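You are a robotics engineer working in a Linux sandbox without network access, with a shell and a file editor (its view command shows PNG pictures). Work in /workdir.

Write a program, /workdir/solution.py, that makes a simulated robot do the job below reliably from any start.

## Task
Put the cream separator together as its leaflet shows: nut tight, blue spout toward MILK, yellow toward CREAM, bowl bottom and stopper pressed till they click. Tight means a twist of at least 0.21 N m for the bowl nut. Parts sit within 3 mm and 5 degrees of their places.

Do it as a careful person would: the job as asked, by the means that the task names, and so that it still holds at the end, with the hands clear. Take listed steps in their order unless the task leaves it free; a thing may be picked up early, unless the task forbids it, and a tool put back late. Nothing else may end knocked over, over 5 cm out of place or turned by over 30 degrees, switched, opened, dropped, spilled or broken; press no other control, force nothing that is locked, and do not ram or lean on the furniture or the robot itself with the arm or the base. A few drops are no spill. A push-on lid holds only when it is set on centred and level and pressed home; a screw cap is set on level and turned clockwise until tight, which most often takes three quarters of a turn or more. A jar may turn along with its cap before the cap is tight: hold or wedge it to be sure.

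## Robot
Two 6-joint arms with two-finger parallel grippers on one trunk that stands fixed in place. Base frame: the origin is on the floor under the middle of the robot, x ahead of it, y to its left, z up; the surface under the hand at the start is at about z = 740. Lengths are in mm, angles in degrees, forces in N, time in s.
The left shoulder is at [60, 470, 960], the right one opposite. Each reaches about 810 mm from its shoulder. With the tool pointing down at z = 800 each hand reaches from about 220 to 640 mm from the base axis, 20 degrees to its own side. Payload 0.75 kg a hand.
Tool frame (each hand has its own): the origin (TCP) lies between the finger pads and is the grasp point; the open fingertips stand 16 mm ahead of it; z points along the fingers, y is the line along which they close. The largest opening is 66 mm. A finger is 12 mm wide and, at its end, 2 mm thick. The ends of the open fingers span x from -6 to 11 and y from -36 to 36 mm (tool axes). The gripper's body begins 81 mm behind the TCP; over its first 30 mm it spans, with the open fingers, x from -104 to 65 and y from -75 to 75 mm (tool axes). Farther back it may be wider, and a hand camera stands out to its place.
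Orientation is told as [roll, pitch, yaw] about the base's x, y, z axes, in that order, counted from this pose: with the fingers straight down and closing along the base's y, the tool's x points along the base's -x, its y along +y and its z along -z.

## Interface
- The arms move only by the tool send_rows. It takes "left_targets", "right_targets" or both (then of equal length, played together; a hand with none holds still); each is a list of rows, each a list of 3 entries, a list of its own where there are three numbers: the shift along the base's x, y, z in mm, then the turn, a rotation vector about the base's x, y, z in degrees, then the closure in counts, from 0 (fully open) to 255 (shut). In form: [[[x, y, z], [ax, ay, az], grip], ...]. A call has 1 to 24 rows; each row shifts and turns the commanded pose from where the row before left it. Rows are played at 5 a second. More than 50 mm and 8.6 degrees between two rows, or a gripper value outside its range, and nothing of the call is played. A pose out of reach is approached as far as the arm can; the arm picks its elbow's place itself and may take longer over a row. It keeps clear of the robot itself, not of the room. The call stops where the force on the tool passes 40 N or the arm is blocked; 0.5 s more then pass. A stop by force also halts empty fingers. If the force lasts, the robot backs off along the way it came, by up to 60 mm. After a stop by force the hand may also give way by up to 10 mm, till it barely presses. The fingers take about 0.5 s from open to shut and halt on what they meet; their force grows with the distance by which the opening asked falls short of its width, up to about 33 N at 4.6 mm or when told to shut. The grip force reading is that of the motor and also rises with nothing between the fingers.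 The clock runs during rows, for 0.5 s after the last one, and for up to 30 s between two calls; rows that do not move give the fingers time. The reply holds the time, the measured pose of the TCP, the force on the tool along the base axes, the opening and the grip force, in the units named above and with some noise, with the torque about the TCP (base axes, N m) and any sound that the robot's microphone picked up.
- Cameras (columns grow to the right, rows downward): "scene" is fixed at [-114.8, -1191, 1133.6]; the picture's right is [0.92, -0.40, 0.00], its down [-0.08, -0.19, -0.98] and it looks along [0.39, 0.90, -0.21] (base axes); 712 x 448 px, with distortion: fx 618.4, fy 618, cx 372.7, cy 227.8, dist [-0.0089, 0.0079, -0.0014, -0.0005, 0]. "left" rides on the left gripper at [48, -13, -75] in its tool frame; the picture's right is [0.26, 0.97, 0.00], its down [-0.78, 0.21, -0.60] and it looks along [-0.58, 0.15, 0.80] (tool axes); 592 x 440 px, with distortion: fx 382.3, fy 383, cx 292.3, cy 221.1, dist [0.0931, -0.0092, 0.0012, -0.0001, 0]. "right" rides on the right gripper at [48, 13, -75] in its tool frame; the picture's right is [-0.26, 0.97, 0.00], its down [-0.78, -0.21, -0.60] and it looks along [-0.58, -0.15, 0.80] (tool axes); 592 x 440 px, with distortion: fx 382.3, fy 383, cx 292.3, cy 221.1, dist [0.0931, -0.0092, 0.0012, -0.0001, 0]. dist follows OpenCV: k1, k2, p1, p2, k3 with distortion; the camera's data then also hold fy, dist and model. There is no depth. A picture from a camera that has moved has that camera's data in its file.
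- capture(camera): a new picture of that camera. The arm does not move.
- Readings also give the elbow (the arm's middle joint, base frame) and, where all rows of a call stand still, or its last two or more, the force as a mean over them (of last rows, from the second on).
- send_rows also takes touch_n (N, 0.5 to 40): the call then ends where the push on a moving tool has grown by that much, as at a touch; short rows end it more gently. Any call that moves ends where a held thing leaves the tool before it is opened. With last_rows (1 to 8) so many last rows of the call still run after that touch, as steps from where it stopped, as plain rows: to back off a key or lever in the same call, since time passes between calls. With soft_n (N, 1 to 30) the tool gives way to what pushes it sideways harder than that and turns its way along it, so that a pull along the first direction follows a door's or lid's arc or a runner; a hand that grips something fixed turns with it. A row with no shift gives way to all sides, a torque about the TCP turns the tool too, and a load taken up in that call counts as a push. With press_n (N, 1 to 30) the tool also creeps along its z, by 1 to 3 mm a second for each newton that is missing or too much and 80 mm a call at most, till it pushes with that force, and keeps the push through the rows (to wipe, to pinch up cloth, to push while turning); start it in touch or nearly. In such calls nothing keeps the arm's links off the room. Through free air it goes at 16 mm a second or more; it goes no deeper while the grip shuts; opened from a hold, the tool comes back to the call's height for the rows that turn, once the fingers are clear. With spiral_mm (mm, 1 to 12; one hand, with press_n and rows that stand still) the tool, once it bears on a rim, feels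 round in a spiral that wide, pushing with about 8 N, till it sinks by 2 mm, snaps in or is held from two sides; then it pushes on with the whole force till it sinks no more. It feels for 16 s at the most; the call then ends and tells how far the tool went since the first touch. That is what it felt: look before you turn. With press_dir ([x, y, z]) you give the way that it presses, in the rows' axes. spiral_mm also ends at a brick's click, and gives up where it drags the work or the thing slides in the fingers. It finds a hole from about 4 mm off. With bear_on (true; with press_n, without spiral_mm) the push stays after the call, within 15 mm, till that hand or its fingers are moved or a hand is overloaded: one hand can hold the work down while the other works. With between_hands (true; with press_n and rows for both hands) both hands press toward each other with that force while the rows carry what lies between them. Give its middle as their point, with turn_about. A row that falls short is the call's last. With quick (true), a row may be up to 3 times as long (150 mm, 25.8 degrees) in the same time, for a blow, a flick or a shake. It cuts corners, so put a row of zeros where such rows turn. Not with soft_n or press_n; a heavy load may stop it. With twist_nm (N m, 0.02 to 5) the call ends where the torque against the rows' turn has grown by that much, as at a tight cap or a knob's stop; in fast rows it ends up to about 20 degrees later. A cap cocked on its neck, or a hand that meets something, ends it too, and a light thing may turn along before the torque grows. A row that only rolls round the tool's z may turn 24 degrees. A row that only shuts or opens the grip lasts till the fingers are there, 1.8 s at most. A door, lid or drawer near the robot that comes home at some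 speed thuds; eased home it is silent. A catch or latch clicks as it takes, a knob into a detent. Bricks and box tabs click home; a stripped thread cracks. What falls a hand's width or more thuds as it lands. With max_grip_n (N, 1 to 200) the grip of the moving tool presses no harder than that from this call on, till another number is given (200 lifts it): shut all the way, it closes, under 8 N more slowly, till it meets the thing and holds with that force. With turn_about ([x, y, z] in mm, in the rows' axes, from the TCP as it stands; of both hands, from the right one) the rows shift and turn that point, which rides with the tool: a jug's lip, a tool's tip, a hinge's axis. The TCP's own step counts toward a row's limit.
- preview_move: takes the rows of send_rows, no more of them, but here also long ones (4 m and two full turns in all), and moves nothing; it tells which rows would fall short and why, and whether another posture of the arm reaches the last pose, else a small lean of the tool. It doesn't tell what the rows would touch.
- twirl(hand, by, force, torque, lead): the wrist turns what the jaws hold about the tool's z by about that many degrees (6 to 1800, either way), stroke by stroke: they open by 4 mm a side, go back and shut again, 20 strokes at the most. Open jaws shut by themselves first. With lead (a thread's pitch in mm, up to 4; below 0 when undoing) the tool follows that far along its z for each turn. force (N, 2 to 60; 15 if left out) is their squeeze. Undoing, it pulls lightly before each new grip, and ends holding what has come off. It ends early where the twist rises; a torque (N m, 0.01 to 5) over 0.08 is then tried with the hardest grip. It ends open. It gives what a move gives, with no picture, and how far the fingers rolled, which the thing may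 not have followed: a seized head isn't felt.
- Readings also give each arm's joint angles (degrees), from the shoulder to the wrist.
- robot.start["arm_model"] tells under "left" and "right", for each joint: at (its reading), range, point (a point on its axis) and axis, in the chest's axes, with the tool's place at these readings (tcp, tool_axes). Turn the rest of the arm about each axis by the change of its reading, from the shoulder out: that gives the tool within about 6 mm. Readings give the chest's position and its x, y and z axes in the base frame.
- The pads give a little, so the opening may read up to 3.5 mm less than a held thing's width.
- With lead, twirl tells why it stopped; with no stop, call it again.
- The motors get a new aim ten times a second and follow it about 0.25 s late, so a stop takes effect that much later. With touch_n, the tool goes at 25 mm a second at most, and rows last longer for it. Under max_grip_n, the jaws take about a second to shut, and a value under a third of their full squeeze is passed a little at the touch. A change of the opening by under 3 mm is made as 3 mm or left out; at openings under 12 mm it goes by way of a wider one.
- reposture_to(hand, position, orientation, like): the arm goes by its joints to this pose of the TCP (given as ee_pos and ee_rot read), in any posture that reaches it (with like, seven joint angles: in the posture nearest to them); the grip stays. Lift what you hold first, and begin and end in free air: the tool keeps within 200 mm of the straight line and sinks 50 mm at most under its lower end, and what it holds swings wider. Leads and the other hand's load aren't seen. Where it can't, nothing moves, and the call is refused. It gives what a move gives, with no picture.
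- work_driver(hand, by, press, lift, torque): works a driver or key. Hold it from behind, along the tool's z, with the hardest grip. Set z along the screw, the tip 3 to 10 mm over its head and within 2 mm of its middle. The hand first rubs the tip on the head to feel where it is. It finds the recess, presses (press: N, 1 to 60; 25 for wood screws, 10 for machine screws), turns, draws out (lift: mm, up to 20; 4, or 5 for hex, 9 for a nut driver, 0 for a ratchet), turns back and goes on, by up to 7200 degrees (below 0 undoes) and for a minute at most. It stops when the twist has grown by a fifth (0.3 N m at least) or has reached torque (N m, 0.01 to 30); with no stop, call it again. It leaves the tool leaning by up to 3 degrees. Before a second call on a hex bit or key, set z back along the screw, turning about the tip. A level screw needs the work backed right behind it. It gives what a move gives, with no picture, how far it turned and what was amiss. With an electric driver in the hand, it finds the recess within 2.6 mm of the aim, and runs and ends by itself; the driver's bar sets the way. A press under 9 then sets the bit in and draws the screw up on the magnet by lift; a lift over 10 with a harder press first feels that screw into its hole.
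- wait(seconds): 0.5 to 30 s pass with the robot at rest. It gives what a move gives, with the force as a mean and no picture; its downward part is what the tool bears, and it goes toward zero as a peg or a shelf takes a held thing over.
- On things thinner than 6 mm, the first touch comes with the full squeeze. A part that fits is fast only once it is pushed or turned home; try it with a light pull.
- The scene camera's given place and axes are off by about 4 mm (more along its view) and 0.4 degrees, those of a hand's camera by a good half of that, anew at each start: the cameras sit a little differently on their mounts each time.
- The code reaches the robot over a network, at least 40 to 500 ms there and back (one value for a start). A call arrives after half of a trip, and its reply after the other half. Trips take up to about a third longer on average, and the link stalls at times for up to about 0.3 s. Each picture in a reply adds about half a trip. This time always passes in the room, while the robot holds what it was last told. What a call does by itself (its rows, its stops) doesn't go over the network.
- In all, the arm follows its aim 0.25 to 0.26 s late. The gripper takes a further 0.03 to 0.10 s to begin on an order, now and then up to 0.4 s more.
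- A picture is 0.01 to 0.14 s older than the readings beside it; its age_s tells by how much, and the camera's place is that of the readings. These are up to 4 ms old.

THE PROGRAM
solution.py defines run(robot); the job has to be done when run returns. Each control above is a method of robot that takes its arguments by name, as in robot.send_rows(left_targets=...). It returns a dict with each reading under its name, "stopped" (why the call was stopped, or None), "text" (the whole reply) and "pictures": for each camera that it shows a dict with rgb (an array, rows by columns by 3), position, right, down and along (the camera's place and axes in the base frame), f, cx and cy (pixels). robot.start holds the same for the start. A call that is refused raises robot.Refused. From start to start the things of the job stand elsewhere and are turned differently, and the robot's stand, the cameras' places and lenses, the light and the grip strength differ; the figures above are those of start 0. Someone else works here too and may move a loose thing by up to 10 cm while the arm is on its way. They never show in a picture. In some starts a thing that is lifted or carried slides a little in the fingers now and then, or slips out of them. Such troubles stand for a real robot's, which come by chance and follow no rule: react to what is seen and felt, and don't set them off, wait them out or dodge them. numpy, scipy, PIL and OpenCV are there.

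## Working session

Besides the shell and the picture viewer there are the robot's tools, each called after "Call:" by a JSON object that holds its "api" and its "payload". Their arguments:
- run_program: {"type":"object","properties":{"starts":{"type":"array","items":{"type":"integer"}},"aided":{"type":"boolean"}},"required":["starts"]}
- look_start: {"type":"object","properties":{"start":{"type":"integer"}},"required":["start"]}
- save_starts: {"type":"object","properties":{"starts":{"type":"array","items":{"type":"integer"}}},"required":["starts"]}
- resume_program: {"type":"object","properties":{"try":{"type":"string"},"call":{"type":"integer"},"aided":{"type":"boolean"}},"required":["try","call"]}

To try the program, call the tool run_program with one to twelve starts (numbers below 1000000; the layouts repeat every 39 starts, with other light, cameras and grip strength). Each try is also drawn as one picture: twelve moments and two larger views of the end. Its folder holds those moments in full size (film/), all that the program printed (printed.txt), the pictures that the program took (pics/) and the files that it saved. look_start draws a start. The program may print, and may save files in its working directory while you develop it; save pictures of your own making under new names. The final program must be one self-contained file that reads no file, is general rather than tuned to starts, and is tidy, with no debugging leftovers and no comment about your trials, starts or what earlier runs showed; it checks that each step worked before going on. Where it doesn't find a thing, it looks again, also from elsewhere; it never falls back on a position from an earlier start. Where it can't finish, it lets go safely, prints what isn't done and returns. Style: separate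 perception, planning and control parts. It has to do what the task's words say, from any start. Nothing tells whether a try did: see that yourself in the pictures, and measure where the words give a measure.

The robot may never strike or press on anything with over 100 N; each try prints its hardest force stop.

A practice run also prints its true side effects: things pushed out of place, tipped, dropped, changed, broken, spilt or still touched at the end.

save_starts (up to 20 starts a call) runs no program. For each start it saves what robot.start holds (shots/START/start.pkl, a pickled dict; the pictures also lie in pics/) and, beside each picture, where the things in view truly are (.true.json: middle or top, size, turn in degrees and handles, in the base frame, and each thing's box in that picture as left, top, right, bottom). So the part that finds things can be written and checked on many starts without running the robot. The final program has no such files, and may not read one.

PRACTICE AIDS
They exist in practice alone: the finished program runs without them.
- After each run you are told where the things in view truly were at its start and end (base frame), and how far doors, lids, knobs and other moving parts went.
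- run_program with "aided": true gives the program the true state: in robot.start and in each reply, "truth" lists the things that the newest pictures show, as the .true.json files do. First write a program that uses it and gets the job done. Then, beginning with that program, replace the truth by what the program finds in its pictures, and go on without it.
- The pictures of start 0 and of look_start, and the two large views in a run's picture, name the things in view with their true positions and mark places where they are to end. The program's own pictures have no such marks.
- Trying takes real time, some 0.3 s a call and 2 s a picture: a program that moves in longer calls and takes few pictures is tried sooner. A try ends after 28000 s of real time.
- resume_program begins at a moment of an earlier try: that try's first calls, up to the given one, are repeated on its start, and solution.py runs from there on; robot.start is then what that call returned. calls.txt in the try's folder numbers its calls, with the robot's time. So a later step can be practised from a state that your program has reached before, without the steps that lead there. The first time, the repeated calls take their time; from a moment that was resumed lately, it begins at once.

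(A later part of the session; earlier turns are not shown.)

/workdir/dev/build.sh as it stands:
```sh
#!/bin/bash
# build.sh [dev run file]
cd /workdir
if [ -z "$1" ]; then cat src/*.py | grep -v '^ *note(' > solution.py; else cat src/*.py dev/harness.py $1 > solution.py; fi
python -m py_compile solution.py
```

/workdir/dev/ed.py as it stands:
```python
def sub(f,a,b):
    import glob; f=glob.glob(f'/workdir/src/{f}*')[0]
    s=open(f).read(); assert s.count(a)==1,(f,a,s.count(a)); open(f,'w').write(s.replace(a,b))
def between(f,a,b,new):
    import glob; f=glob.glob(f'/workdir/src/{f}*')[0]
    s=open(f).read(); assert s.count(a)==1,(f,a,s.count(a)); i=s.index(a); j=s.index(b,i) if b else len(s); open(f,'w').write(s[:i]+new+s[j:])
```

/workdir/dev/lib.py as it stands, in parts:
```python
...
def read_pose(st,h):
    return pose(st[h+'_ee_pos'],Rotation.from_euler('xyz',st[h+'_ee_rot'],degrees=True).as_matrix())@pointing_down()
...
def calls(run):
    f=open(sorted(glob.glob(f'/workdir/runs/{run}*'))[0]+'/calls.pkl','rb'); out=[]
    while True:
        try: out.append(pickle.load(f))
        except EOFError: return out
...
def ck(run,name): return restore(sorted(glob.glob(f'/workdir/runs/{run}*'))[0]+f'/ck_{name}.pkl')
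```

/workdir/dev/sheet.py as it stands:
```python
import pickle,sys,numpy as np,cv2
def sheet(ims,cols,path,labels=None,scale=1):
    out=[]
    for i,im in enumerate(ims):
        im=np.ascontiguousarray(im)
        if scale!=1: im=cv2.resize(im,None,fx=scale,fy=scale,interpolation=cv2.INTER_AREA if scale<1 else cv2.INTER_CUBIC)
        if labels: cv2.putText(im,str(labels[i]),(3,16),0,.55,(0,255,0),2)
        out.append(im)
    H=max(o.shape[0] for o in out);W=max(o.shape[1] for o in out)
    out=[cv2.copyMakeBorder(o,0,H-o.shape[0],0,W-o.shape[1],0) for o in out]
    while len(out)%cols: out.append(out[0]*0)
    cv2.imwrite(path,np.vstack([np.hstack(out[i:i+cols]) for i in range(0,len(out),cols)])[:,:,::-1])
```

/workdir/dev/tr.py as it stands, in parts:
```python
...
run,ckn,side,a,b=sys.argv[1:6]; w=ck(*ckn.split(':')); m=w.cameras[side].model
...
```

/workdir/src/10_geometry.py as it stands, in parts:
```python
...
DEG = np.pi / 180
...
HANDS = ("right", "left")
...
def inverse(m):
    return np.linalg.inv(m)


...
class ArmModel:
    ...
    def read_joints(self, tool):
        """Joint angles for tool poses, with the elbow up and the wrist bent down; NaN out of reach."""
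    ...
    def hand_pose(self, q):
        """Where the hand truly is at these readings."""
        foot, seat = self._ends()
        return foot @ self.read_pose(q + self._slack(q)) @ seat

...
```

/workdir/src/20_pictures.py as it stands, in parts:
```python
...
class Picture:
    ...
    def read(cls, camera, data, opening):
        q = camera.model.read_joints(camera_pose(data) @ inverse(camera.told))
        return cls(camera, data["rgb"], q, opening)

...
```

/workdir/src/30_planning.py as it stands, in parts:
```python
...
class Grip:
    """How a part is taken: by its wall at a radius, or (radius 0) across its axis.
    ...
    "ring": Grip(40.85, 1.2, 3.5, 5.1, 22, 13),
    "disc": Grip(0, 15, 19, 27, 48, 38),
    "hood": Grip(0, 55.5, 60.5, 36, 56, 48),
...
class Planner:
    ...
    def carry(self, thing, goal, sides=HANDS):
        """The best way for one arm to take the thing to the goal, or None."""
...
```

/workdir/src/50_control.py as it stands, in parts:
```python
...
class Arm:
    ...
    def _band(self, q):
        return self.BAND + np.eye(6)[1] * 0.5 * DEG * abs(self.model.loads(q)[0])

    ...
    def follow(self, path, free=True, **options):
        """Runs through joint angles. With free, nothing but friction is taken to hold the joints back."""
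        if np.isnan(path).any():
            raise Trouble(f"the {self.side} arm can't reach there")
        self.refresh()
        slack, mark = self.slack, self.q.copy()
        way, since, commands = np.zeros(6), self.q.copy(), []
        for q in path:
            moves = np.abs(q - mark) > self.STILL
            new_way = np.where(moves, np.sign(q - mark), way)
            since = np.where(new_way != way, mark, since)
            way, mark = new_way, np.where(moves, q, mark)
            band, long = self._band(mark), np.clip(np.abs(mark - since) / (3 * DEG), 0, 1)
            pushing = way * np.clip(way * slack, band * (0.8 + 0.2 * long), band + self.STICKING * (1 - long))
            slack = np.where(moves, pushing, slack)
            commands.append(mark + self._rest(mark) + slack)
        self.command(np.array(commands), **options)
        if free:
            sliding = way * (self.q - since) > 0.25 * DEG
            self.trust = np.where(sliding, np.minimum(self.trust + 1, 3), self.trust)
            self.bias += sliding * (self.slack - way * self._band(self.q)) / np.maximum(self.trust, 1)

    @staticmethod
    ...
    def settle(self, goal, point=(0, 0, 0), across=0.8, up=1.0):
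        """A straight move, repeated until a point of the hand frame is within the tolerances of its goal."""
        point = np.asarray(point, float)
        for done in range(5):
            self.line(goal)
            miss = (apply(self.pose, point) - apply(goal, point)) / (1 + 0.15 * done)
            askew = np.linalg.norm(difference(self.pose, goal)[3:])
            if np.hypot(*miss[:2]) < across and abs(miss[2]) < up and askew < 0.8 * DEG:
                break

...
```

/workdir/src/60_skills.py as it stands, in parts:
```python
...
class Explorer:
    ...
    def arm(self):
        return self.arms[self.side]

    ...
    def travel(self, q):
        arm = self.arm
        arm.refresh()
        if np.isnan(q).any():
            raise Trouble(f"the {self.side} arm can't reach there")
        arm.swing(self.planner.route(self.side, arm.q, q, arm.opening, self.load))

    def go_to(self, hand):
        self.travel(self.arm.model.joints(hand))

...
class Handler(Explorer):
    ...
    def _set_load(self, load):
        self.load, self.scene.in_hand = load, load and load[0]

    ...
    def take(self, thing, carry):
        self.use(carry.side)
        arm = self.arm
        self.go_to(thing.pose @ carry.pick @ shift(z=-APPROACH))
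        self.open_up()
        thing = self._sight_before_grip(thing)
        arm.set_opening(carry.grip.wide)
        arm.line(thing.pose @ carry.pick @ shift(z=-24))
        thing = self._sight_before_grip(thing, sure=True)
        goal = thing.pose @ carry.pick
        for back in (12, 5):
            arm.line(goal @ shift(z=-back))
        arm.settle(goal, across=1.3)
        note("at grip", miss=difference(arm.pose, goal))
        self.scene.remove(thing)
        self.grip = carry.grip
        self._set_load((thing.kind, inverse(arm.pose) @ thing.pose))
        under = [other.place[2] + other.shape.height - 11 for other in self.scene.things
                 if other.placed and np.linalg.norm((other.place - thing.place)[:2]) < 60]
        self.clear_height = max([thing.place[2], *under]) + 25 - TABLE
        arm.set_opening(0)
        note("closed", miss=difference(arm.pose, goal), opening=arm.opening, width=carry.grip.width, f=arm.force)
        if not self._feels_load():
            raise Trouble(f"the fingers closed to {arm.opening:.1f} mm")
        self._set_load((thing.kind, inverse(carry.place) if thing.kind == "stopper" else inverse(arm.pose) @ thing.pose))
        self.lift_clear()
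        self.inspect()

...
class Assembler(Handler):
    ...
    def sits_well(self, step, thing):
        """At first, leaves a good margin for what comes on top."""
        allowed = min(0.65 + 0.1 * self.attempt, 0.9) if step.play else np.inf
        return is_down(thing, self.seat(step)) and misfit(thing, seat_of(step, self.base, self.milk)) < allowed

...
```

```bash
cd /workdir/dev; export OMP_NUM_THREADS=1; cat tr.py; cat > t45.py <<'E'
from lib import *
w=ck('025_start22','step1'); m=w.arms['right'].model
for n,c,x,k in calls('032_start22'):
    if c=='send_rows':
        q=m.read_joints(read_pose(k,'right')); r=np.array([a[0]+a[1] for a in x['right_targets']]).sum(0) if 'right_targets' in x else None
        print(n,len(x.get('right_targets',[])),q/DEG,m.hand_pose(q)[:3,3],r,k['right_ft_force'],k['right_joint angles'][2])
E
python t45.py
```

```text
from lib import *
run,ckn,side,a,b=sys.argv[1:6]; w=ck(*ckn.split(':')); m=w.cameras[side].model
for n,c,x,k in calls(run):
    if int(a)<=n<=int(b) and c!='capture':
        q=m.read_joints(read_pose(k,side)); h=m.hand_pose(q)
        rows=x.get(side+'_targets',[]); 
        print(n,h[:3,3]-w.base.place,to_rotvec(h@inverse(H))/DEG if 'H' in globals() else '','q',q/DEG,'F',k[side+'_ft_force'],k[side+'_opening'],'cmd',np.sum([r[0] for r in rows],axis=0) if rows else '')
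        if 'H' not in globals(): H=h
62 10 [51.77 36.89 61.98  0.08 88.83 44.91] [364.34 -78.65 903.85] [-83.61  52.06  11.76  -4.69   1.3  -33.41] [1.1, 0.4, 1.8] 0.0
64 17 [ 48.68  45.69  45.46  -1.17  88.53 140.4 ] [434.27 -47.79 905.62] [ 67.75  24.07   3.69   4.6   -9.56 -98.48] [-3.5, -4.5, -0.5] 0.0
66 1 [ 48.54  46.07  44.72  -1.03  88.89 140.55] [435.65 -47.5  905.8 ] [0. 0. 0. 0. 0. 0.] [-4.6, -6.1, -0.4] 0.0
67 24 [49.27 32.84 77.27  4.42 71.53  1.58] [365.96 -90.41 861.15] [-66.49 -33.64 -34.56   5.22  -2.75 138.81] [3.5, 4.1, -0.3] 0.0
68 6 [ 49.35  32.15  81.76   3.85  69.38 -29.07] [ 358.66 -105.01  845.3 ] [ -9.72 -11.83 -16.42  -0.07  -0.44  30.38] [2.9, 4.2, -0.9] 0.0
69 1 [ 49.48  34.31  81.25   3.45  66.82 -29.12] [364.11 -99.11 829.15] [  6.47   8.6  -26.52  -0.17  -0.75  -0.12] [-2.9, -3.1, -0.3] 0.0
70 1 [ 49.53  35.35  81.     3.09  65.84 -28.98] [366.58 -97.54 821.39] [ 2.86  0.8  -7.78 -0.19 -0.46  0.2 ] [-2.7, -2.8, 0.5] 0.0
71 1 [ 49.8   35.4   80.86   2.31  65.76 -28.77] [367.48 -97.05 821.6 ] [ 1.08 -0.61  0.01 -0.46 -0.06  0.18] [-3.0, -4.3, 0.3] 0.0
72 1 [ 49.87  35.49  80.79   2.16  65.79 -28.63] [367.51 -96.86 821.22] [-1.16  0.21  0.02 -0.22  0.    0.24] [-2.8, -4.1, -0.1] 0.0
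73 1 [ 49.87  35.53  80.72   2.16  65.82 -28.63] [367.61 -96.66 821.22] [ 0.01  0.   -0.02 -0.01 -0.   -0.  ] [-2.7, -2.9, 0.0] 0.0
74 1 [ 49.88  35.53  80.69   2.16  65.85 -28.62] [367.61 -96.56 821.32] [ 0.    0.01 -0.   -0.    0.   -0.  ] [-2.2, -2.1, 0.7] 0.0
75 1 [ 49.91  35.98  80.66   2.21  65.56 -28.62] [367.36 -96.15 817.61] [ 1.34  1.51 -3.84  0.45 -0.4  -0.02] [-2.2, -2.3, 0.2] 0.0
76 1 [ 49.94  36.24  80.57   2.16  65.48 -28.58] [367.45 -95.96 815.81] [-0.2  -0.21 -1.12 -0.1   0.09 -0.  ] [-3.0, -3.1, 0.3] 0.0
77 1 [ 49.95  36.3   80.09   2.16  65.9  -28.55] [368.16 -94.98 817.51] [ 1.38  1.62 14.12  0.94 -0.81  0.01] [-0.8, -0.8, -1.8] 0.0
78 1 [ 49.98  36.16  80.06   2.14  65.26 -28.33] [369.84 -92.59 818.84] [ 1.65  1.9   1.36  0.53 -0.47 -0.01] [1.2, 0.6, -1.7] 0.0
79 1 [ 49.98  36.11  80.08   2.17  65.43 -28.74] [369.35 -93.03 819.13] [ -3.23  -3.72 -12.65  -1.51   1.31  -0.  ] [-0.6, -0.4, 0.0] 0.0
80 3 [ 49.2   36.54  79.56   2.2   66.1  -28.71] [374.14 -97.67 817.9 ] [ 8.25 -3.87 -0.84 -0.19  0.2  -1.04] [-3.0, -3.0, 0.9] 0.0
81 3 [ 48.8   37.17  78.7    2.23  66.65 -29.7 ] [377.75 -98.61 816.58] [ 4.52 -1.48 -1.82 -0.11  0.15  1.01] [-3.7, -3.6, 1.0] 0.0
82 5 [ 49.8   36.32  80.52   2.3   65.43 -28.88] [368.24 -96.16 815.39] [-12.93   3.92  10.26   0.97  -0.9    0.11] [3.3, 3.8, -1.2] 0.0
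83 1 [ 49.87  35.17  80.35   2.2   66.46 -28.62] [367.93 -96.08 826.03] [ 1.46  2.98 14.68  0.37 -0.32 -0.04] [-0.5, -0.2, -2.0] 0.0
84 3 [ 49.91  33.56  78.37   2.09  70.36 -28.51] [368.19 -95.97 849.47] [-0.15  0.04 24.5   0.    0.03  0.14] [-0.5, -0.3, -1.8] 0.0
85 1 [ 50.1   33.29  78.35   1.91  70.32 -28.25] [367.87 -94.69 851.8 ] [0. 0. 0. 0. 0. 0.] [1.9, 1.9, -1.0] 0.0
87 10 [ 39.11  33.15  69.63   3.27  83.16 -69.5 ] [ 432.15 -159.27  897.26] [ 63.11 -65.15  33.09   2.7    6.53  29.7 ] [-3.6, -2.8, 0.5] 0.0
88 1 [ 39.1   33.16  69.59   3.27  83.19 -69.51] [ 432.25 -159.27  897.36] [0. 0. 0. 0. 0. 0.] [-0.6, 0.3, -0.8] 0.0
90 1 [ 39.11  33.24  69.45   3.8   83.79 -69.49] [ 429.63 -158.68  897.53] [-3.11 -1.31  3.89  0.25  0.68 -0.22] [-1.5, -1.7, -1.2] 0.0
91 20 [-14.5  -17.59 122.51   2.17  75.99  -0.42] [ 301.32 -531.78  971.74] [-126.04 -372.86   64.87   -4.35   -2.37 -122.98] [3.0, -1.0, 0.5] 0.0
```

```bash
cd /workdir; cat > dev/t46.py <<'E'
import re,glob,sys,numpy as np
np.set_printoptions(precision=2,suppress=True,linewidth=220)
for what in ('entry','at grip'):
    R=[]
    for f in sorted(glob.glob(f'/workdir/runs/{sys.argv[1]}*/notes.txt')):
        stopped=-999; step=''
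        for l in open(f):
            n=int(l[1:l.index(']')]) if l[0]=='[' else 0
            if 'stopped=' in l: stopped=n
            if '====' in l: step=l.split('====')[1].strip()
            m=re.match(r'\[\d+\] '+what+r' miss=\[(.*?)\]',l)
            if m:
                v=np.array(m.group(1).split(),float); R.append((np.hypot(*v[:2]),abs(v[2]),np.linalg.norm(v[3:])))
                if R[-1][0]>2.0 or R[-1][1]>2.2: print('  ',f.split('/')[-2],step,l.strip()[:90],'since stop',n-stopped)
    print(what,len(R),np.percentile(R,[50,90,97,100],axis=0).T)
E
python dev/t46.py 026; grep -h " nip " runs/026*/notes.txt | cut -c1-170
```

```text
   026_start103 milk can [710] entry miss=[-1.02  0.42 -2.77 -0.15  0.31  0.07] f=[ 3.7  4.2 -1.4] since stop 225
   026_start106 bowl nut [423] entry miss=[ 1.67  1.11 -0.17  0.01  0.15  0.44] f=[-3.   7.1 -2.2] since stop 210
   026_start106 blue spout [573] entry miss=[ 0.49  2.35  1.67  0.45 -0.2  -0.26] f=[ 3.9  5.3 -1.1] since stop 50
   026_start111 bowl nut [515] entry miss=[ 1.33  2.39  0.93  0.07 -0.32 -0.15] f=[-1.8 -1.9 -1. ] since stop 1514
   026_start111 bowl nut [524] entry miss=[-2.31  0.27 -0.07  0.06  0.05  0.17] f=[-2.3 -1.6 -0.7] since stop 1523
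   026_start111 bowl nut [542] entry miss=[ 3.27  0.51 -0.56 -0.24 -0.09  0.1 ] f=[-2.8 -2.7 -0.1] since stop 1541
   026_start111 bowl nut [550] entry miss=[ 0.81  2.54  0.51  0.13 -0.01  0.12] f=[-2.4 -2.3 -0.7] since stop 1549
   026_start111 bowl nut [562] entry miss=[-1.47  3.29  1.07  0.1  -0.06  0.04] f=[ 3.7  2.7 -0.4] since stop 1561
   026_start111 bowl nut [573] entry miss=[-2.96 -0.09 -0.55 -0.01 -0.01 -0.21] f=[-1.7 -0.9 -2.4] since stop 1572
   026_start115 blue spout [547] entry miss=[ 0.13 -1.08 -2.46 -0.12 -0.08 -0.11] f=[ 1.1  0.6 -0.3] since stop 51
   026_start92 first steel disc [187] entry miss=[-1.66 -1.15 -0.17  0.1   0.23 -0.22] f=[-2.8 -2.3 -0.6] since stop 1186
   026_start92 second steel disc [248] entry miss=[ 1.86  1.06  1.45  0.29 -0.47 -0.01] f=[0.5 0.7 0.6] since stop 1247
   026_start92 third steel disc [303] entry miss=[ 2.44  0.07 -0.62 -0.16  0.16  0.06] f=[ 2.5 -3.4 -2.5] since stop 1302
   026_start92 brass disc [343] entry miss=[-0.37  0.8  -4.81  0.44  0.15 -0.1 ] f=[ 5.9 -8.  -0.1] since stop 1342
entry 187 [[0.63 1.49 2.42 3.6 ]
 [0.51 1.08 1.77 4.81]
 [0.22 0.39 0.47 0.56]]
   026_start106 stopper [709] at grip miss=[-2.61  0.49 -1.01  0.1   0.34 -0.14] since stop 186
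   026_start110 brass disc [351] at grip miss=[-1.65  1.06 -2.42  0.07  0.5   0.24] since stop 114
   026_start89 bowl nut [360] at grip miss=[ 2.71  1.45  4.6   0.37 -0.48 -0.2 ] since stop 1359
at grip 226 [[0.73 1.25 1.48 3.07]
 [0.43 0.94 1.12 4.6 ]
 [0.24 0.4  0.48 0.64]]
[497] nip twists=[ 0.   -0.    0.18 17.22 21.85 18.49] idle=0.01
[539] nip twists=[0.   0.17 0.11 0.   0.24 0.26 0.33 0.33] idle=0.04
[609] nip twists=[ 0.   -0.01  0.01  0.03  0.03 -0.02 -0.01  0.   -0.02  0.    0.02 -0.02 -0.01  0.01  0.   -0.01] idle=0.04
[635] nip twists=[0.   0.06 0.   0.23 0.22 0.27 0.3  0.26 0.31 0.31 0.31 0.35 0.33] idle=0.04
[707] nip twists=[ 0.    0.11  0.1   0.03 -0.03  0.06  0.03  0.02  0.01 -0.   -0.06  0.08  0.02 -0.02 -0.03 -0.02] idle=0.01
[726] nip twists=[0.   0.27 0.33 0.4 ] idle=0.01
[527] nip twists=[0.   0.21 0.18 0.05 0.26 0.3  0.31 0.35 0.35] idle=0.02
[513] nip twists=[0.   0.18 0.11 0.01 0.19 0.21 0.26 0.29 0.31 0.33 0.35] idle=0.04
[476] nip twists=[0.   0.32 0.36] idle=0.05
[638] nip twists=[0.   0.08 0.06 0.28 0.26 0.25 0.28 0.3  0.29 0.29 0.39 0.32] idle=0.01
[510] nip twists=[ 0.   -0.02 -0.04 -0.04 -0.05 -0.03 -0.04 -0.01 -0.03 -0.09 -0.03  0.01 -0.   -0.03 -0.02  0.01] idle=0.06
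[527] nip twists=[0.   0.42 0.41] idle=0.06
[558] nip twists=[0.   0.37 0.34] idle=0.03
[547] nip twists=[0.   0.29 0.3  0.33 0.32] idle=0.02
```

```bash
cd /workdir/dev; export OMP_NUM_THREADS=1; python - <<'E'
from lib import *
for n,c,x,k in calls('026_start103'):
    if 489<=n<=503 and c!='capture': print(n,{a:b for a,b in x.items() if 'targets' not in a},[ (s,k[s+'_wrist_torque'],k[s+'_ft_force'],k[s+'_opening'],k[s+'_ee_rot']) for s in HANDS if s+'_targets' in x],k['stopped'])
E
grep -n "" ../runs/026_start103/notes.txt | sed -n '/==== bowl nut/,/==== blue/p' | cut -c1-160 | tail -22; python tr.py 026_start89 026_start89:step8 right 352 362; python tr.py 026_start92 026_start92:step6 right 335 346;  python tr.py 026_start92 026_start92:step6 left 335 346
```

```text
489 {} [('right', [0.04, -0.11, 0.04], [-3.9, -2.6, -0.2], 44.4, [1.6, -1.7, 128.5])] None
490 {} [('right', [0.03, -0.11, 0.01], [-3.6, -2.9, -0.6], 44.4, [1.5, -1.8, 128.4])] None
492 {} [('right', [-0.01, 0.06, 0.01], [-1.6, -2.0, 0.5], 30.8, [1.5, -1.8, 128.3])] None
493 {} [('right', [0.06, -0.03, 0.01], [-5.2, -4.5, 0.0], 30.4, [1.7, -1.7, 124.7])] None
494 {} [('right', [-0.12, 0.06, 0.2], [-3.5, -3.7, 0.7], 30.4, [1.8, -1.5, 121.8])] None
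495 {} [('right', [0.12, -0.04, 0.31], [-7.5, -6.5, -0.5], 30.4, [1.8, -1.4, 119.8])] None
496 {} [('right', [-0.09, 0.12, 0.4], [-6.5, -6.0, 0.9], 30.4, [1.9, -1.3, 118.3])] None
497 {} [('right', [-0.07, 0.02, 0.34], [-6.3, -6.4, 0.2], 30.4, [1.9, -1.3, 116.9])] None
498 {} [('right', [0.22, -0.24, -0.01], [-2.9, -2.0, -3.8], 30.4, [1.9, -1.2, 116.8])] None
499 {} [('right', [0.06, -0.06, 0.05], [-3.5, -1.6, -0.9], 44.4, [2.2, -1.2, 116.8])] None
500 {} [('right', [0.08, -0.06, 0.02], [0.9, -0.3, -1.7], 44.4, [2.6, -1.1, 116.8])] None
501 {} [('right', [0.02, -0.03, 0.0], [1.3, 0.3, -1.8], 44.4, [2.2, -1.0, 116.8])] None
502 {} [('right', [0.03, -0.07, 0.0], [1.4, 0.3, -1.0], 44.4, [2.1, -1.2, 117.1])] None
503 {} [('right', [0.09, -0.04, 0.02], [-0.4, -0.3, -1.9], 66.0, [2.0, -1.2, 117.2])] None
271:[469] turned twist=0.02 snug=False f=[ 5.4  5.1 -0.2] z=149.11
272:[474] near support=0.39 share=0.94 off=[-0.53  0.31  0.41 -0.07  0.03  0.  ]
273:[474] near support=0.41 share=0.94 off=[-0.39 -0.15  1.03 -0.48 -0.44  0.  ]
274:[474] seated off=None
275:[476] turned twist=0.01 snug=False f=[4.6 3.8 0.4] z=148.21
276:[483] near support=0.42 share=0.94 off=[-0.63  0.36  0.16 -0.02  0.05  0.  ]
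277:[483] near support=0.44 share=0.90 off=[-0.85  0.44 -0.07 -0.14  1.39  0.  ]
278:[483] seated off=[-0.63  0.36  0.16 -0.02  0.05  0.  ]
279:[485] reply stopped=stopped in row 18 (right hand): the torque grew by the amount asked; the commanded pose is now the measured one
280:[485] turned twist=-0.32 snug=True f=[1.8 1.1 0.6] z=147.24
281:[491] near support=0.44 share=0.94 off=[-0.45  0.04 -0.05 -0.06 -0.02  0.  ]
282:[491] near support=0.46 share=0.94 off=[-0.27 -0.2   0.09 -1.22 -0.52  0.  ]
283:[491] seated off=[-0.45  0.04 -0.05 -0.06 -0.02 -0.  ]
284:[497] nip twists=[ 0.   -0.    0.18 17.22 21.85 18.49] idle=0.01
285:[504] near support=0.56 share=0.93 off=[-0.06  0.15 -0.08  0.03 -0.02  0.  ]
286:[504] near support=0.60 share=0.87 off=[ 0.03  0.42 -0.45  0.81 -0.6   0.  ]
287:[504] seated off=None
288:[506] near support=0.71 share=0.95 off=[ 0.12 -0.33 -0.1   0.01  0.   -0.  ]
289:[506] near support=0.77 share=0.75 off=[ 0.39 -0.36 -0.77  0.35  0.06 -0.  ]
290:[506] seated off=[ 0.39 -0.36 -0.77  0.35  0.06  0.  ]
291:[506] checkpoint step8 call=506 t=972.15
292:[506] ==== blue spout 
352 [120.59  22.81  27.19]  q [ 30.93  54.15  56.51  -0.43  67.73 -11.  ] F [-3.6, -1.8, 1.1] 51.8 cmd [  0.89   4.35 -36.68]
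354 [119.62  23.13  14.4 ] [ 0.14 -0.01 -0.12] q [ 30.97  55.14  57.16  -0.31  66.01 -10.9 ] F [-2.7, -0.6, 1.0] 51.8 cmd [ -2.44  -1.06 -14.37]
355 [121.48  25.11  10.77] [ 0.41 -0.3  -0.23] q [ 31.02  55.8   56.62  -0.23  65.51 -10.78] F [-3.3, -1.1, 0.7] 51.8 cmd [ 4.64  2.8  -2.09]
356 [123.4   26.28   5.45] [ 0.67 -0.74 -0.25] q [ 31.02  56.43  56.47  -0.24  64.52 -10.77] F [-2.2, -1.7, 0.3] 51.8 cmd [ 0.9  -2.5  -6.89]
357 [119.42  23.37   1.93] [-0.13  0.29 -0.13] q [ 31.03  56.74  56.49  -0.4   65.48 -10.8 ] F [-1.8, -1.4, 1.2] 51.8 cmd [-4.77 -3.81 -3.94]
358 [119.28  22.91   1.06] [ 0.08  0.21 -0.43] q [ 30.95  56.59  56.99  -0.25  64.95 -10.64] F [4.8, 1.7, -2.0] 51.8 cmd [ 5.92  4.18 17.64]
359 [123.32  25.47   6.25] [ 0.67 -0.74 -0.35] q [ 30.96  56.23  56.71  -0.24  64.47 -10.73] F [-0.2, -0.1, -2.0] 51.8 cmd [4.76 2.84 6.05]
360 [123.99  25.46   8.33] [ 0.6  -0.66 -0.34] q [ 30.93  56.24  56.24  -0.26  65.02 -10.76] F [-1.5, -0.5, 0.8] 51.8 cmd [ -5.61  -4.42 -17.71]
361 [122.57  24.36   5.73] [ 0.19 -0.23 -0.03] q [ 30.94  56.59  56.04  -0.37  65.47 -11.  ] F [-2.7, -1.3, 2.0] 30.4 cmd [0. 0. 0.]
362 [122.04  23.81  28.38] [-0.07  0.07  0.11] q [ 30.95  54.57  55.43  -0.44  68.49 -11.09] F [1.2, 0.4, -2.6] 30.4 cmd [ 3.95  2.33 43.12]
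336 [-159.43 -442.42  231.28]  q [-14.73 -17.98 122.61  -3.05  73.75   1.82] F [0.4, -0.3, -0.5] 66.0 cmd 
337 [-159.43 -442.42  231.28] [ 0. -0.  0.] q [-14.73 -17.98 122.61  -3.05  73.75   1.82] F [-0.3, 0.6, 0.5] 66.0 cmd 
339 [-159.53 -442.42  231.28] [ 0. -0.  0.] q [-14.74 -18.   122.62  -3.05  73.75   1.82] F [-0.2, -0.2, -0.4] 66.0 cmd 
340 [-159.43 -442.42  231.28] [ 0. -0.  0.] q [-14.73 -17.98 122.61  -3.05  73.75   1.82] F [-0.5, 0.6, -0.2] 66.0 cmd 
341 [-159.53 -442.42  231.28] [ 0. -0.  0.] q [-14.74 -18.   122.62  -3.05  73.75   1.82] F [0.5, 1.2, 0.1] 66.0 cmd 
342 [-159.53 -442.42  231.28] [ 0. -0.  0.] q [-14.74 -18.   122.62  -3.05  73.75   1.82] F [0.8, -0.3, 0.2] 66.0 cmd 
343 [-159.53 -442.42  231.28] [ 0. -0.  0.] q [-14.74 -18.   122.62  -3.05  73.75   1.82] F [-0.2, 0.0, -0.5] 66.0 cmd 
344 [-159.53 -442.42  231.28] [ 0. -0.  0.] q [-14.74 -18.   122.62  -3.05  73.75   1.82] F [0.6, 0.2, -0.4] 66.0 cmd 
345 [-159.53 -442.42  231.28] [ 0. -0.  0.] q [-14.74 -18.   122.62  -3.05  73.75   1.82] F [0.4, 0.0, 0.8] 66.0 cmd 
346 [-159.53 -442.42  231.28] [ 0. -0.  0.] q [-14.74 -18.   122.62  -3.05  73.75   1.82] F [0.4, -0.4, -1.3] 66.0 cmd 
336 [ -2.74   0.67 183.34]  q [-54.49  54.1   32.3   -0.16  58.49  -4.  ] F [-4.8, 6.0, -1.1] 25.7 cmd [ 3.04  4.23 -9.23]
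337 [  1.37  -2.43 155.42] [-0.3  -0.59  0.1 ] q [-54.45  55.32  35.53   0.38  53.47  -4.41] F [0.3, -0.1, 1.2] 25.7 cmd [  2.71  -1.32 -34.4 ]
339 [  1.48  -1.87 148.57] [-0.31 -0.61  0.43] q [-54.48  55.24  37.     0.7   52.08  -4.97] F [4.8, -7.9, -1.0] 25.7 cmd [ 1.09 -0.54 20.32]
340 [  1.49  -1.86 149.07] [-0.31 -0.61  0.43] q [-54.48  55.23  36.92   0.7   52.17  -4.97] F [3.2, -5.0, -1.4] 25.7 cmd [0.26 0.24 1.36]
341 [  1.48  -1.6  149.38] [-0.39 -0.68  0.41] q [-54.47  55.    37.34   0.7   51.88  -4.95] F [3.4, -5.1, -0.6] 25.7 cmd [0.29 0.21 0.02]
342 [  1.37  -1.44 149.88] [-0.46 -0.74  0.4 ] q [-54.47  54.79  37.7    0.72  51.63  -4.96] F [5.7, -7.8, 0.4] 25.7 cmd [-0.02  0.02 -0.76]
343 [  1.37  -1.34 149.88] [-0.46 -0.74  0.4 ] q [-54.46  54.75  37.77   0.71  51.6   -4.95] F [5.9, -8.0, -0.1] 25.7 cmd [ 0.   -0.01  0.14]
344 [  1.56  -1.66 145.76] [-0.67 -0.8   0.28] q [-54.42  54.75  38.65   0.58  50.52  -4.83] F [4.8, -7.9, -1.1] 25.7 cmd [ 0.22 -0.39 -6.88]
345 [  1.98  -1.77 132.87] [-0.46 -0.73  0.26] q [-54.41  55.52  39.54   0.7   49.06  -4.92] F [-2.2, 5.3, 2.9] 25.7 cmd [ -3.22  -0.57 -35.1 ]
346 [  2.11  -1.99 132.98] [-0.43 -0.9   0.07] q [-54.42  55.51  39.56   0.75  48.95  -4.72] F [-1.5, 3.0, 0.2] 25.7 cmd [ 1.41 -1.09  9.13]
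```

```bash
cd /workdir; cat > dev/t47.py <<'E'
import re,glob,sys,numpy as np
np.set_printoptions(precision=1,suppress=True,linewidth=220)
for f in sorted(glob.glob(f'/workdir/runs/{sys.argv[1]}*/notes.txt')):
    out=[]
    for l in open(f):
        if '====' in l: step=l.split('====')[1].strip(); out+=['| '+step.split()[-1 if 'spout' not in step else 0][:4]] if any(k in step for k in('spout','float','can')) else []
        m=re.match(r'\[\d+\] misfit share=(\S+) off=\[(.*?)\]',l)
        if m:
            v=np.array(m.group(2).split(),float); out.append(f'({v[0]:.1f},{v[1]:.1f}'+(f',{v[5]:.1f}°' if 'spout' in step else '')+')'+('*' if float(m.group(1))>.65 else ''))
    print(f.split('/')[-2][4:],' '.join(out))
E
python dev/t47.py 026; ls runs/026_start86 | grep -v jpg; cat runs/026_start86/printed.txt | tail -5
```

```text
start103 | blue (-0.6,-1.0,0.5°) | yell (-2.2,-1.2,-0.2°)* (-0.7,-0.8,0.5°) | cham (-1.0,-0.2) | floa (2.1,1.7)* (-0.5,-0.5) | can (-0.1,0.8)
start106 | blue (0.4,-0.3,-0.5°) | yell (-0.0,-0.3,0.0°) | cham (0.5,0.2) | floa (1.1,1.0) | can (0.2,1.8)
start110 | blue (0.2,0.5,-2.0°) | yell (0.5,-0.0,-0.5°) | cham (1.3,-0.0) | floa (2.7,3.2)* (0.3,-0.6) | can (2.1,-0.2)* (2.2,-0.2)*
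start111 | blue (-0.3,-0.2,-1.2°) | yell (-1.1,-1.5,0.0°) | cham (-0.7,1.0) | floa (-1.0,1.1) | can (0.4,1.4)
start114 | blue (-0.9,-0.2,-0.5°) | yell (-0.9,0.7,-0.5°) | cham (-0.9,2.1)* (-0.9,2.0)* | floa (-0.1,2.9)* (-0.8,2.4)* (-0.8,2.4)* | can (0.8,2.4)* (-1.7,2.4)* (-0.2,1.7)
start115 | blue (0.8,-0.4,-0.0°) | yell (-0.1,-0.5,0.0°) | cham (0.8,-1.2) | floa (-0.2,-0.8) | can (0.9,0.1)
start116 | blue (-0.1,0.6,-2.8°) | yell (1.6,0.2,-0.2°) | cham (1.1,1.5) | floa (1.8,3.5)* (0.3,-0.1) | can (1.5,1.5)* (1.7,1.9)* (1.6,1.9)*
start86 | blue (0.9,-0.4,0.2°) | yell (-0.1,0.2,-0.0°) | cham (2.6,1.1)* (1.2,-0.2) | floa (1.6,-0.3) | can (1.9,0.8)* (2.0,0.8)*
start88 
start89 | blue (-0.1,-0.7,1.2°) | yell (-1.0,-1.2,-0.0°) | cham (0.1,-0.8) | floa (0.6,-0.6) | can (0.5,-1.2)
start92 | blue (0.0,-0.7,-0.2°) | yell (1.0,0.4,0.0°) | cham (1.1,-1.8)* (1.1,-1.7)* | floa (-0.8,-2.0)* (-0.8,-1.8) | can (0.4,-0.4)
start95 | blue (-0.7,-0.4,1.2°) | yell (-1.1,0.1,-0.5°) | cham (-2.1,0.2)* (-1.9,0.2) | floa (-1.2,0.9) | can (-2.1,-0.5)* (-2.2,-0.5)*
calls.pkl
calls.txt
ck_step0.pkl
ck_step1.pkl
ck_step10.pkl
ck_step11.pkl
ck_step12.pkl
ck_step13.pkl
ck_step2.pkl
ck_step3.pkl
ck_step4.pkl
ck_step5.pkl
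ck_step6.pkl
ck_step7.pkl
ck_step8.pkl
ck_step9.pkl
film
film.png
notes.txt
pics
printed.txt
solution.py
float chamber: the part stands askew in its seat
milk can: the part stands askew in its seat
The separator is put together.
```

```bash
cd /workdir; export OMP_NUM_THREADS=1; python - <<'E'
exec(open('dev/ed.py').read())
sub('50','''            self.bias += sliding * (self.slack - way * self._band(self.q)) / np.maximum(self.trust, 1)
''','''            band = self._band(self.q)
            beyond = self.slack - np.clip(self.slack, -band - self.STICKING, band + self.STICKING)
            self.bias += np.where(sliding, (self.slack - way * band) / np.maximum(self.trust, 1), beyond / 2)
''')
sub('50','for done in range(5):','for done in range(7):')
sub('30','"disc": Grip(0, 15, 19,','"disc": Grip(0, 15.8, 19,')
sub('60','''        arm = self.arm
        self.go_to(thing.pose @ carry.pick''','''        arm, self.grip = self.arm, carry.grip
        self.go_to(thing.pose @ carry.pick''')
sub('60','''        self.grip = carry.grip
        self._set_load((thing.kind, inverse(arm.pose)''','''        self._set_load((thing.kind, inverse(arm.pose)''')
sub('60','min(0.65 + 0.1 * self.attempt, 0.9)','min(0.75 + 0.05 * self.attempt, 0.9)')
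E
cat > dev/t48.py <<'E'
from lib import *
import re
for d in sorted(glob.glob(f'/workdir/runs/{sys.argv[1]}*')):
    run=d.split('/')[-1]; steps_=[(int(l[1:l.index(']')]),l.split('====')[1].strip()) for l in open(d+'/notes.txt') if '====' in l]
    last=None
    for n,c,x,k in calls(run):
        if c=='capture': continue
        side='left' if 'left_targets' in x else 'right'
        if k.get('stopped') and 'torque' not in k['stopped']:
            print(run,n,[s for m,s in steps_ if m<n][-1:],k['stopped'][:75],'from',last[side+'_ee_pos'],'to',k[side+'_ee_pos'],len(x[side+'_targets']),k.get('heard'))
        last=k
E
cd dev; python t48.py 026; python t48.py 025
```

```text
026_start106 213 ['second steel disc'] stopped in row 1 (right hand): the held thing left the tool; the commanded  from [424.9, -101.6, 939.2] to [425.1, -101.3, 934.7] 4 None
026_start110 154 ['first steel disc'] stopped in row 4 (right hand): the held thing left the tool; the commanded  from [586.4, -355.0, 770.7] to [586.9, -354.6, 795.7] 4 None
026_start110 237 ['second steel disc'] stopped in row 5 (right hand): the held thing left the tool; the commanded  from [342.3, 4.9, 793.0] to [427.8, -24.7, 906.9] 14 thud
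026_start116 111 ['rubber ring'] stopped in row 9 (left hand): the held thing left the tool; the commanded p from [306.5, 197.0, 790.4] to [454.3, 63.1, 917.7] 23 None
026_start116 206 ['second steel disc'] stopped in row 1 (left hand): the force on the tool passed its limit at 40  from [452.6, 310.1, 771.0] to [454.0, 309.0, 771.7] 1 None
025_start18 1010 ['stopper'] stopped in row 13 (right hand): the held thing left the tool; the commanded from [365.7, -365.3, 775.9] to [488.3, -303.6, 989.7] 24 None
025_start3 2032 ['yellow spout'] stopped in row 1 (right hand): the held thing left the tool; the commanded  from [424.4, -145.8, 937.2] to [424.5, -145.8, 937.6] 4 None
025_start34 1328 ['float chamber'] stopped in row 5 (right hand): the held thing left the tool; the commanded  from [403.0, -496.4, 800.8] to [500.2, -434.6, 876.5] 19 None
025_start8 225 ['second steel disc'] stopped in row 11 (left hand): the held thing left the tool; the commanded  from [435.6, 347.4, 795.4] to [342.2, 46.6, 804.4] 11 None
```

```bash
cd /workdir; export OMP_NUM_THREADS=1; dev/build.sh dev/full.py
```

```text
(no output)
```

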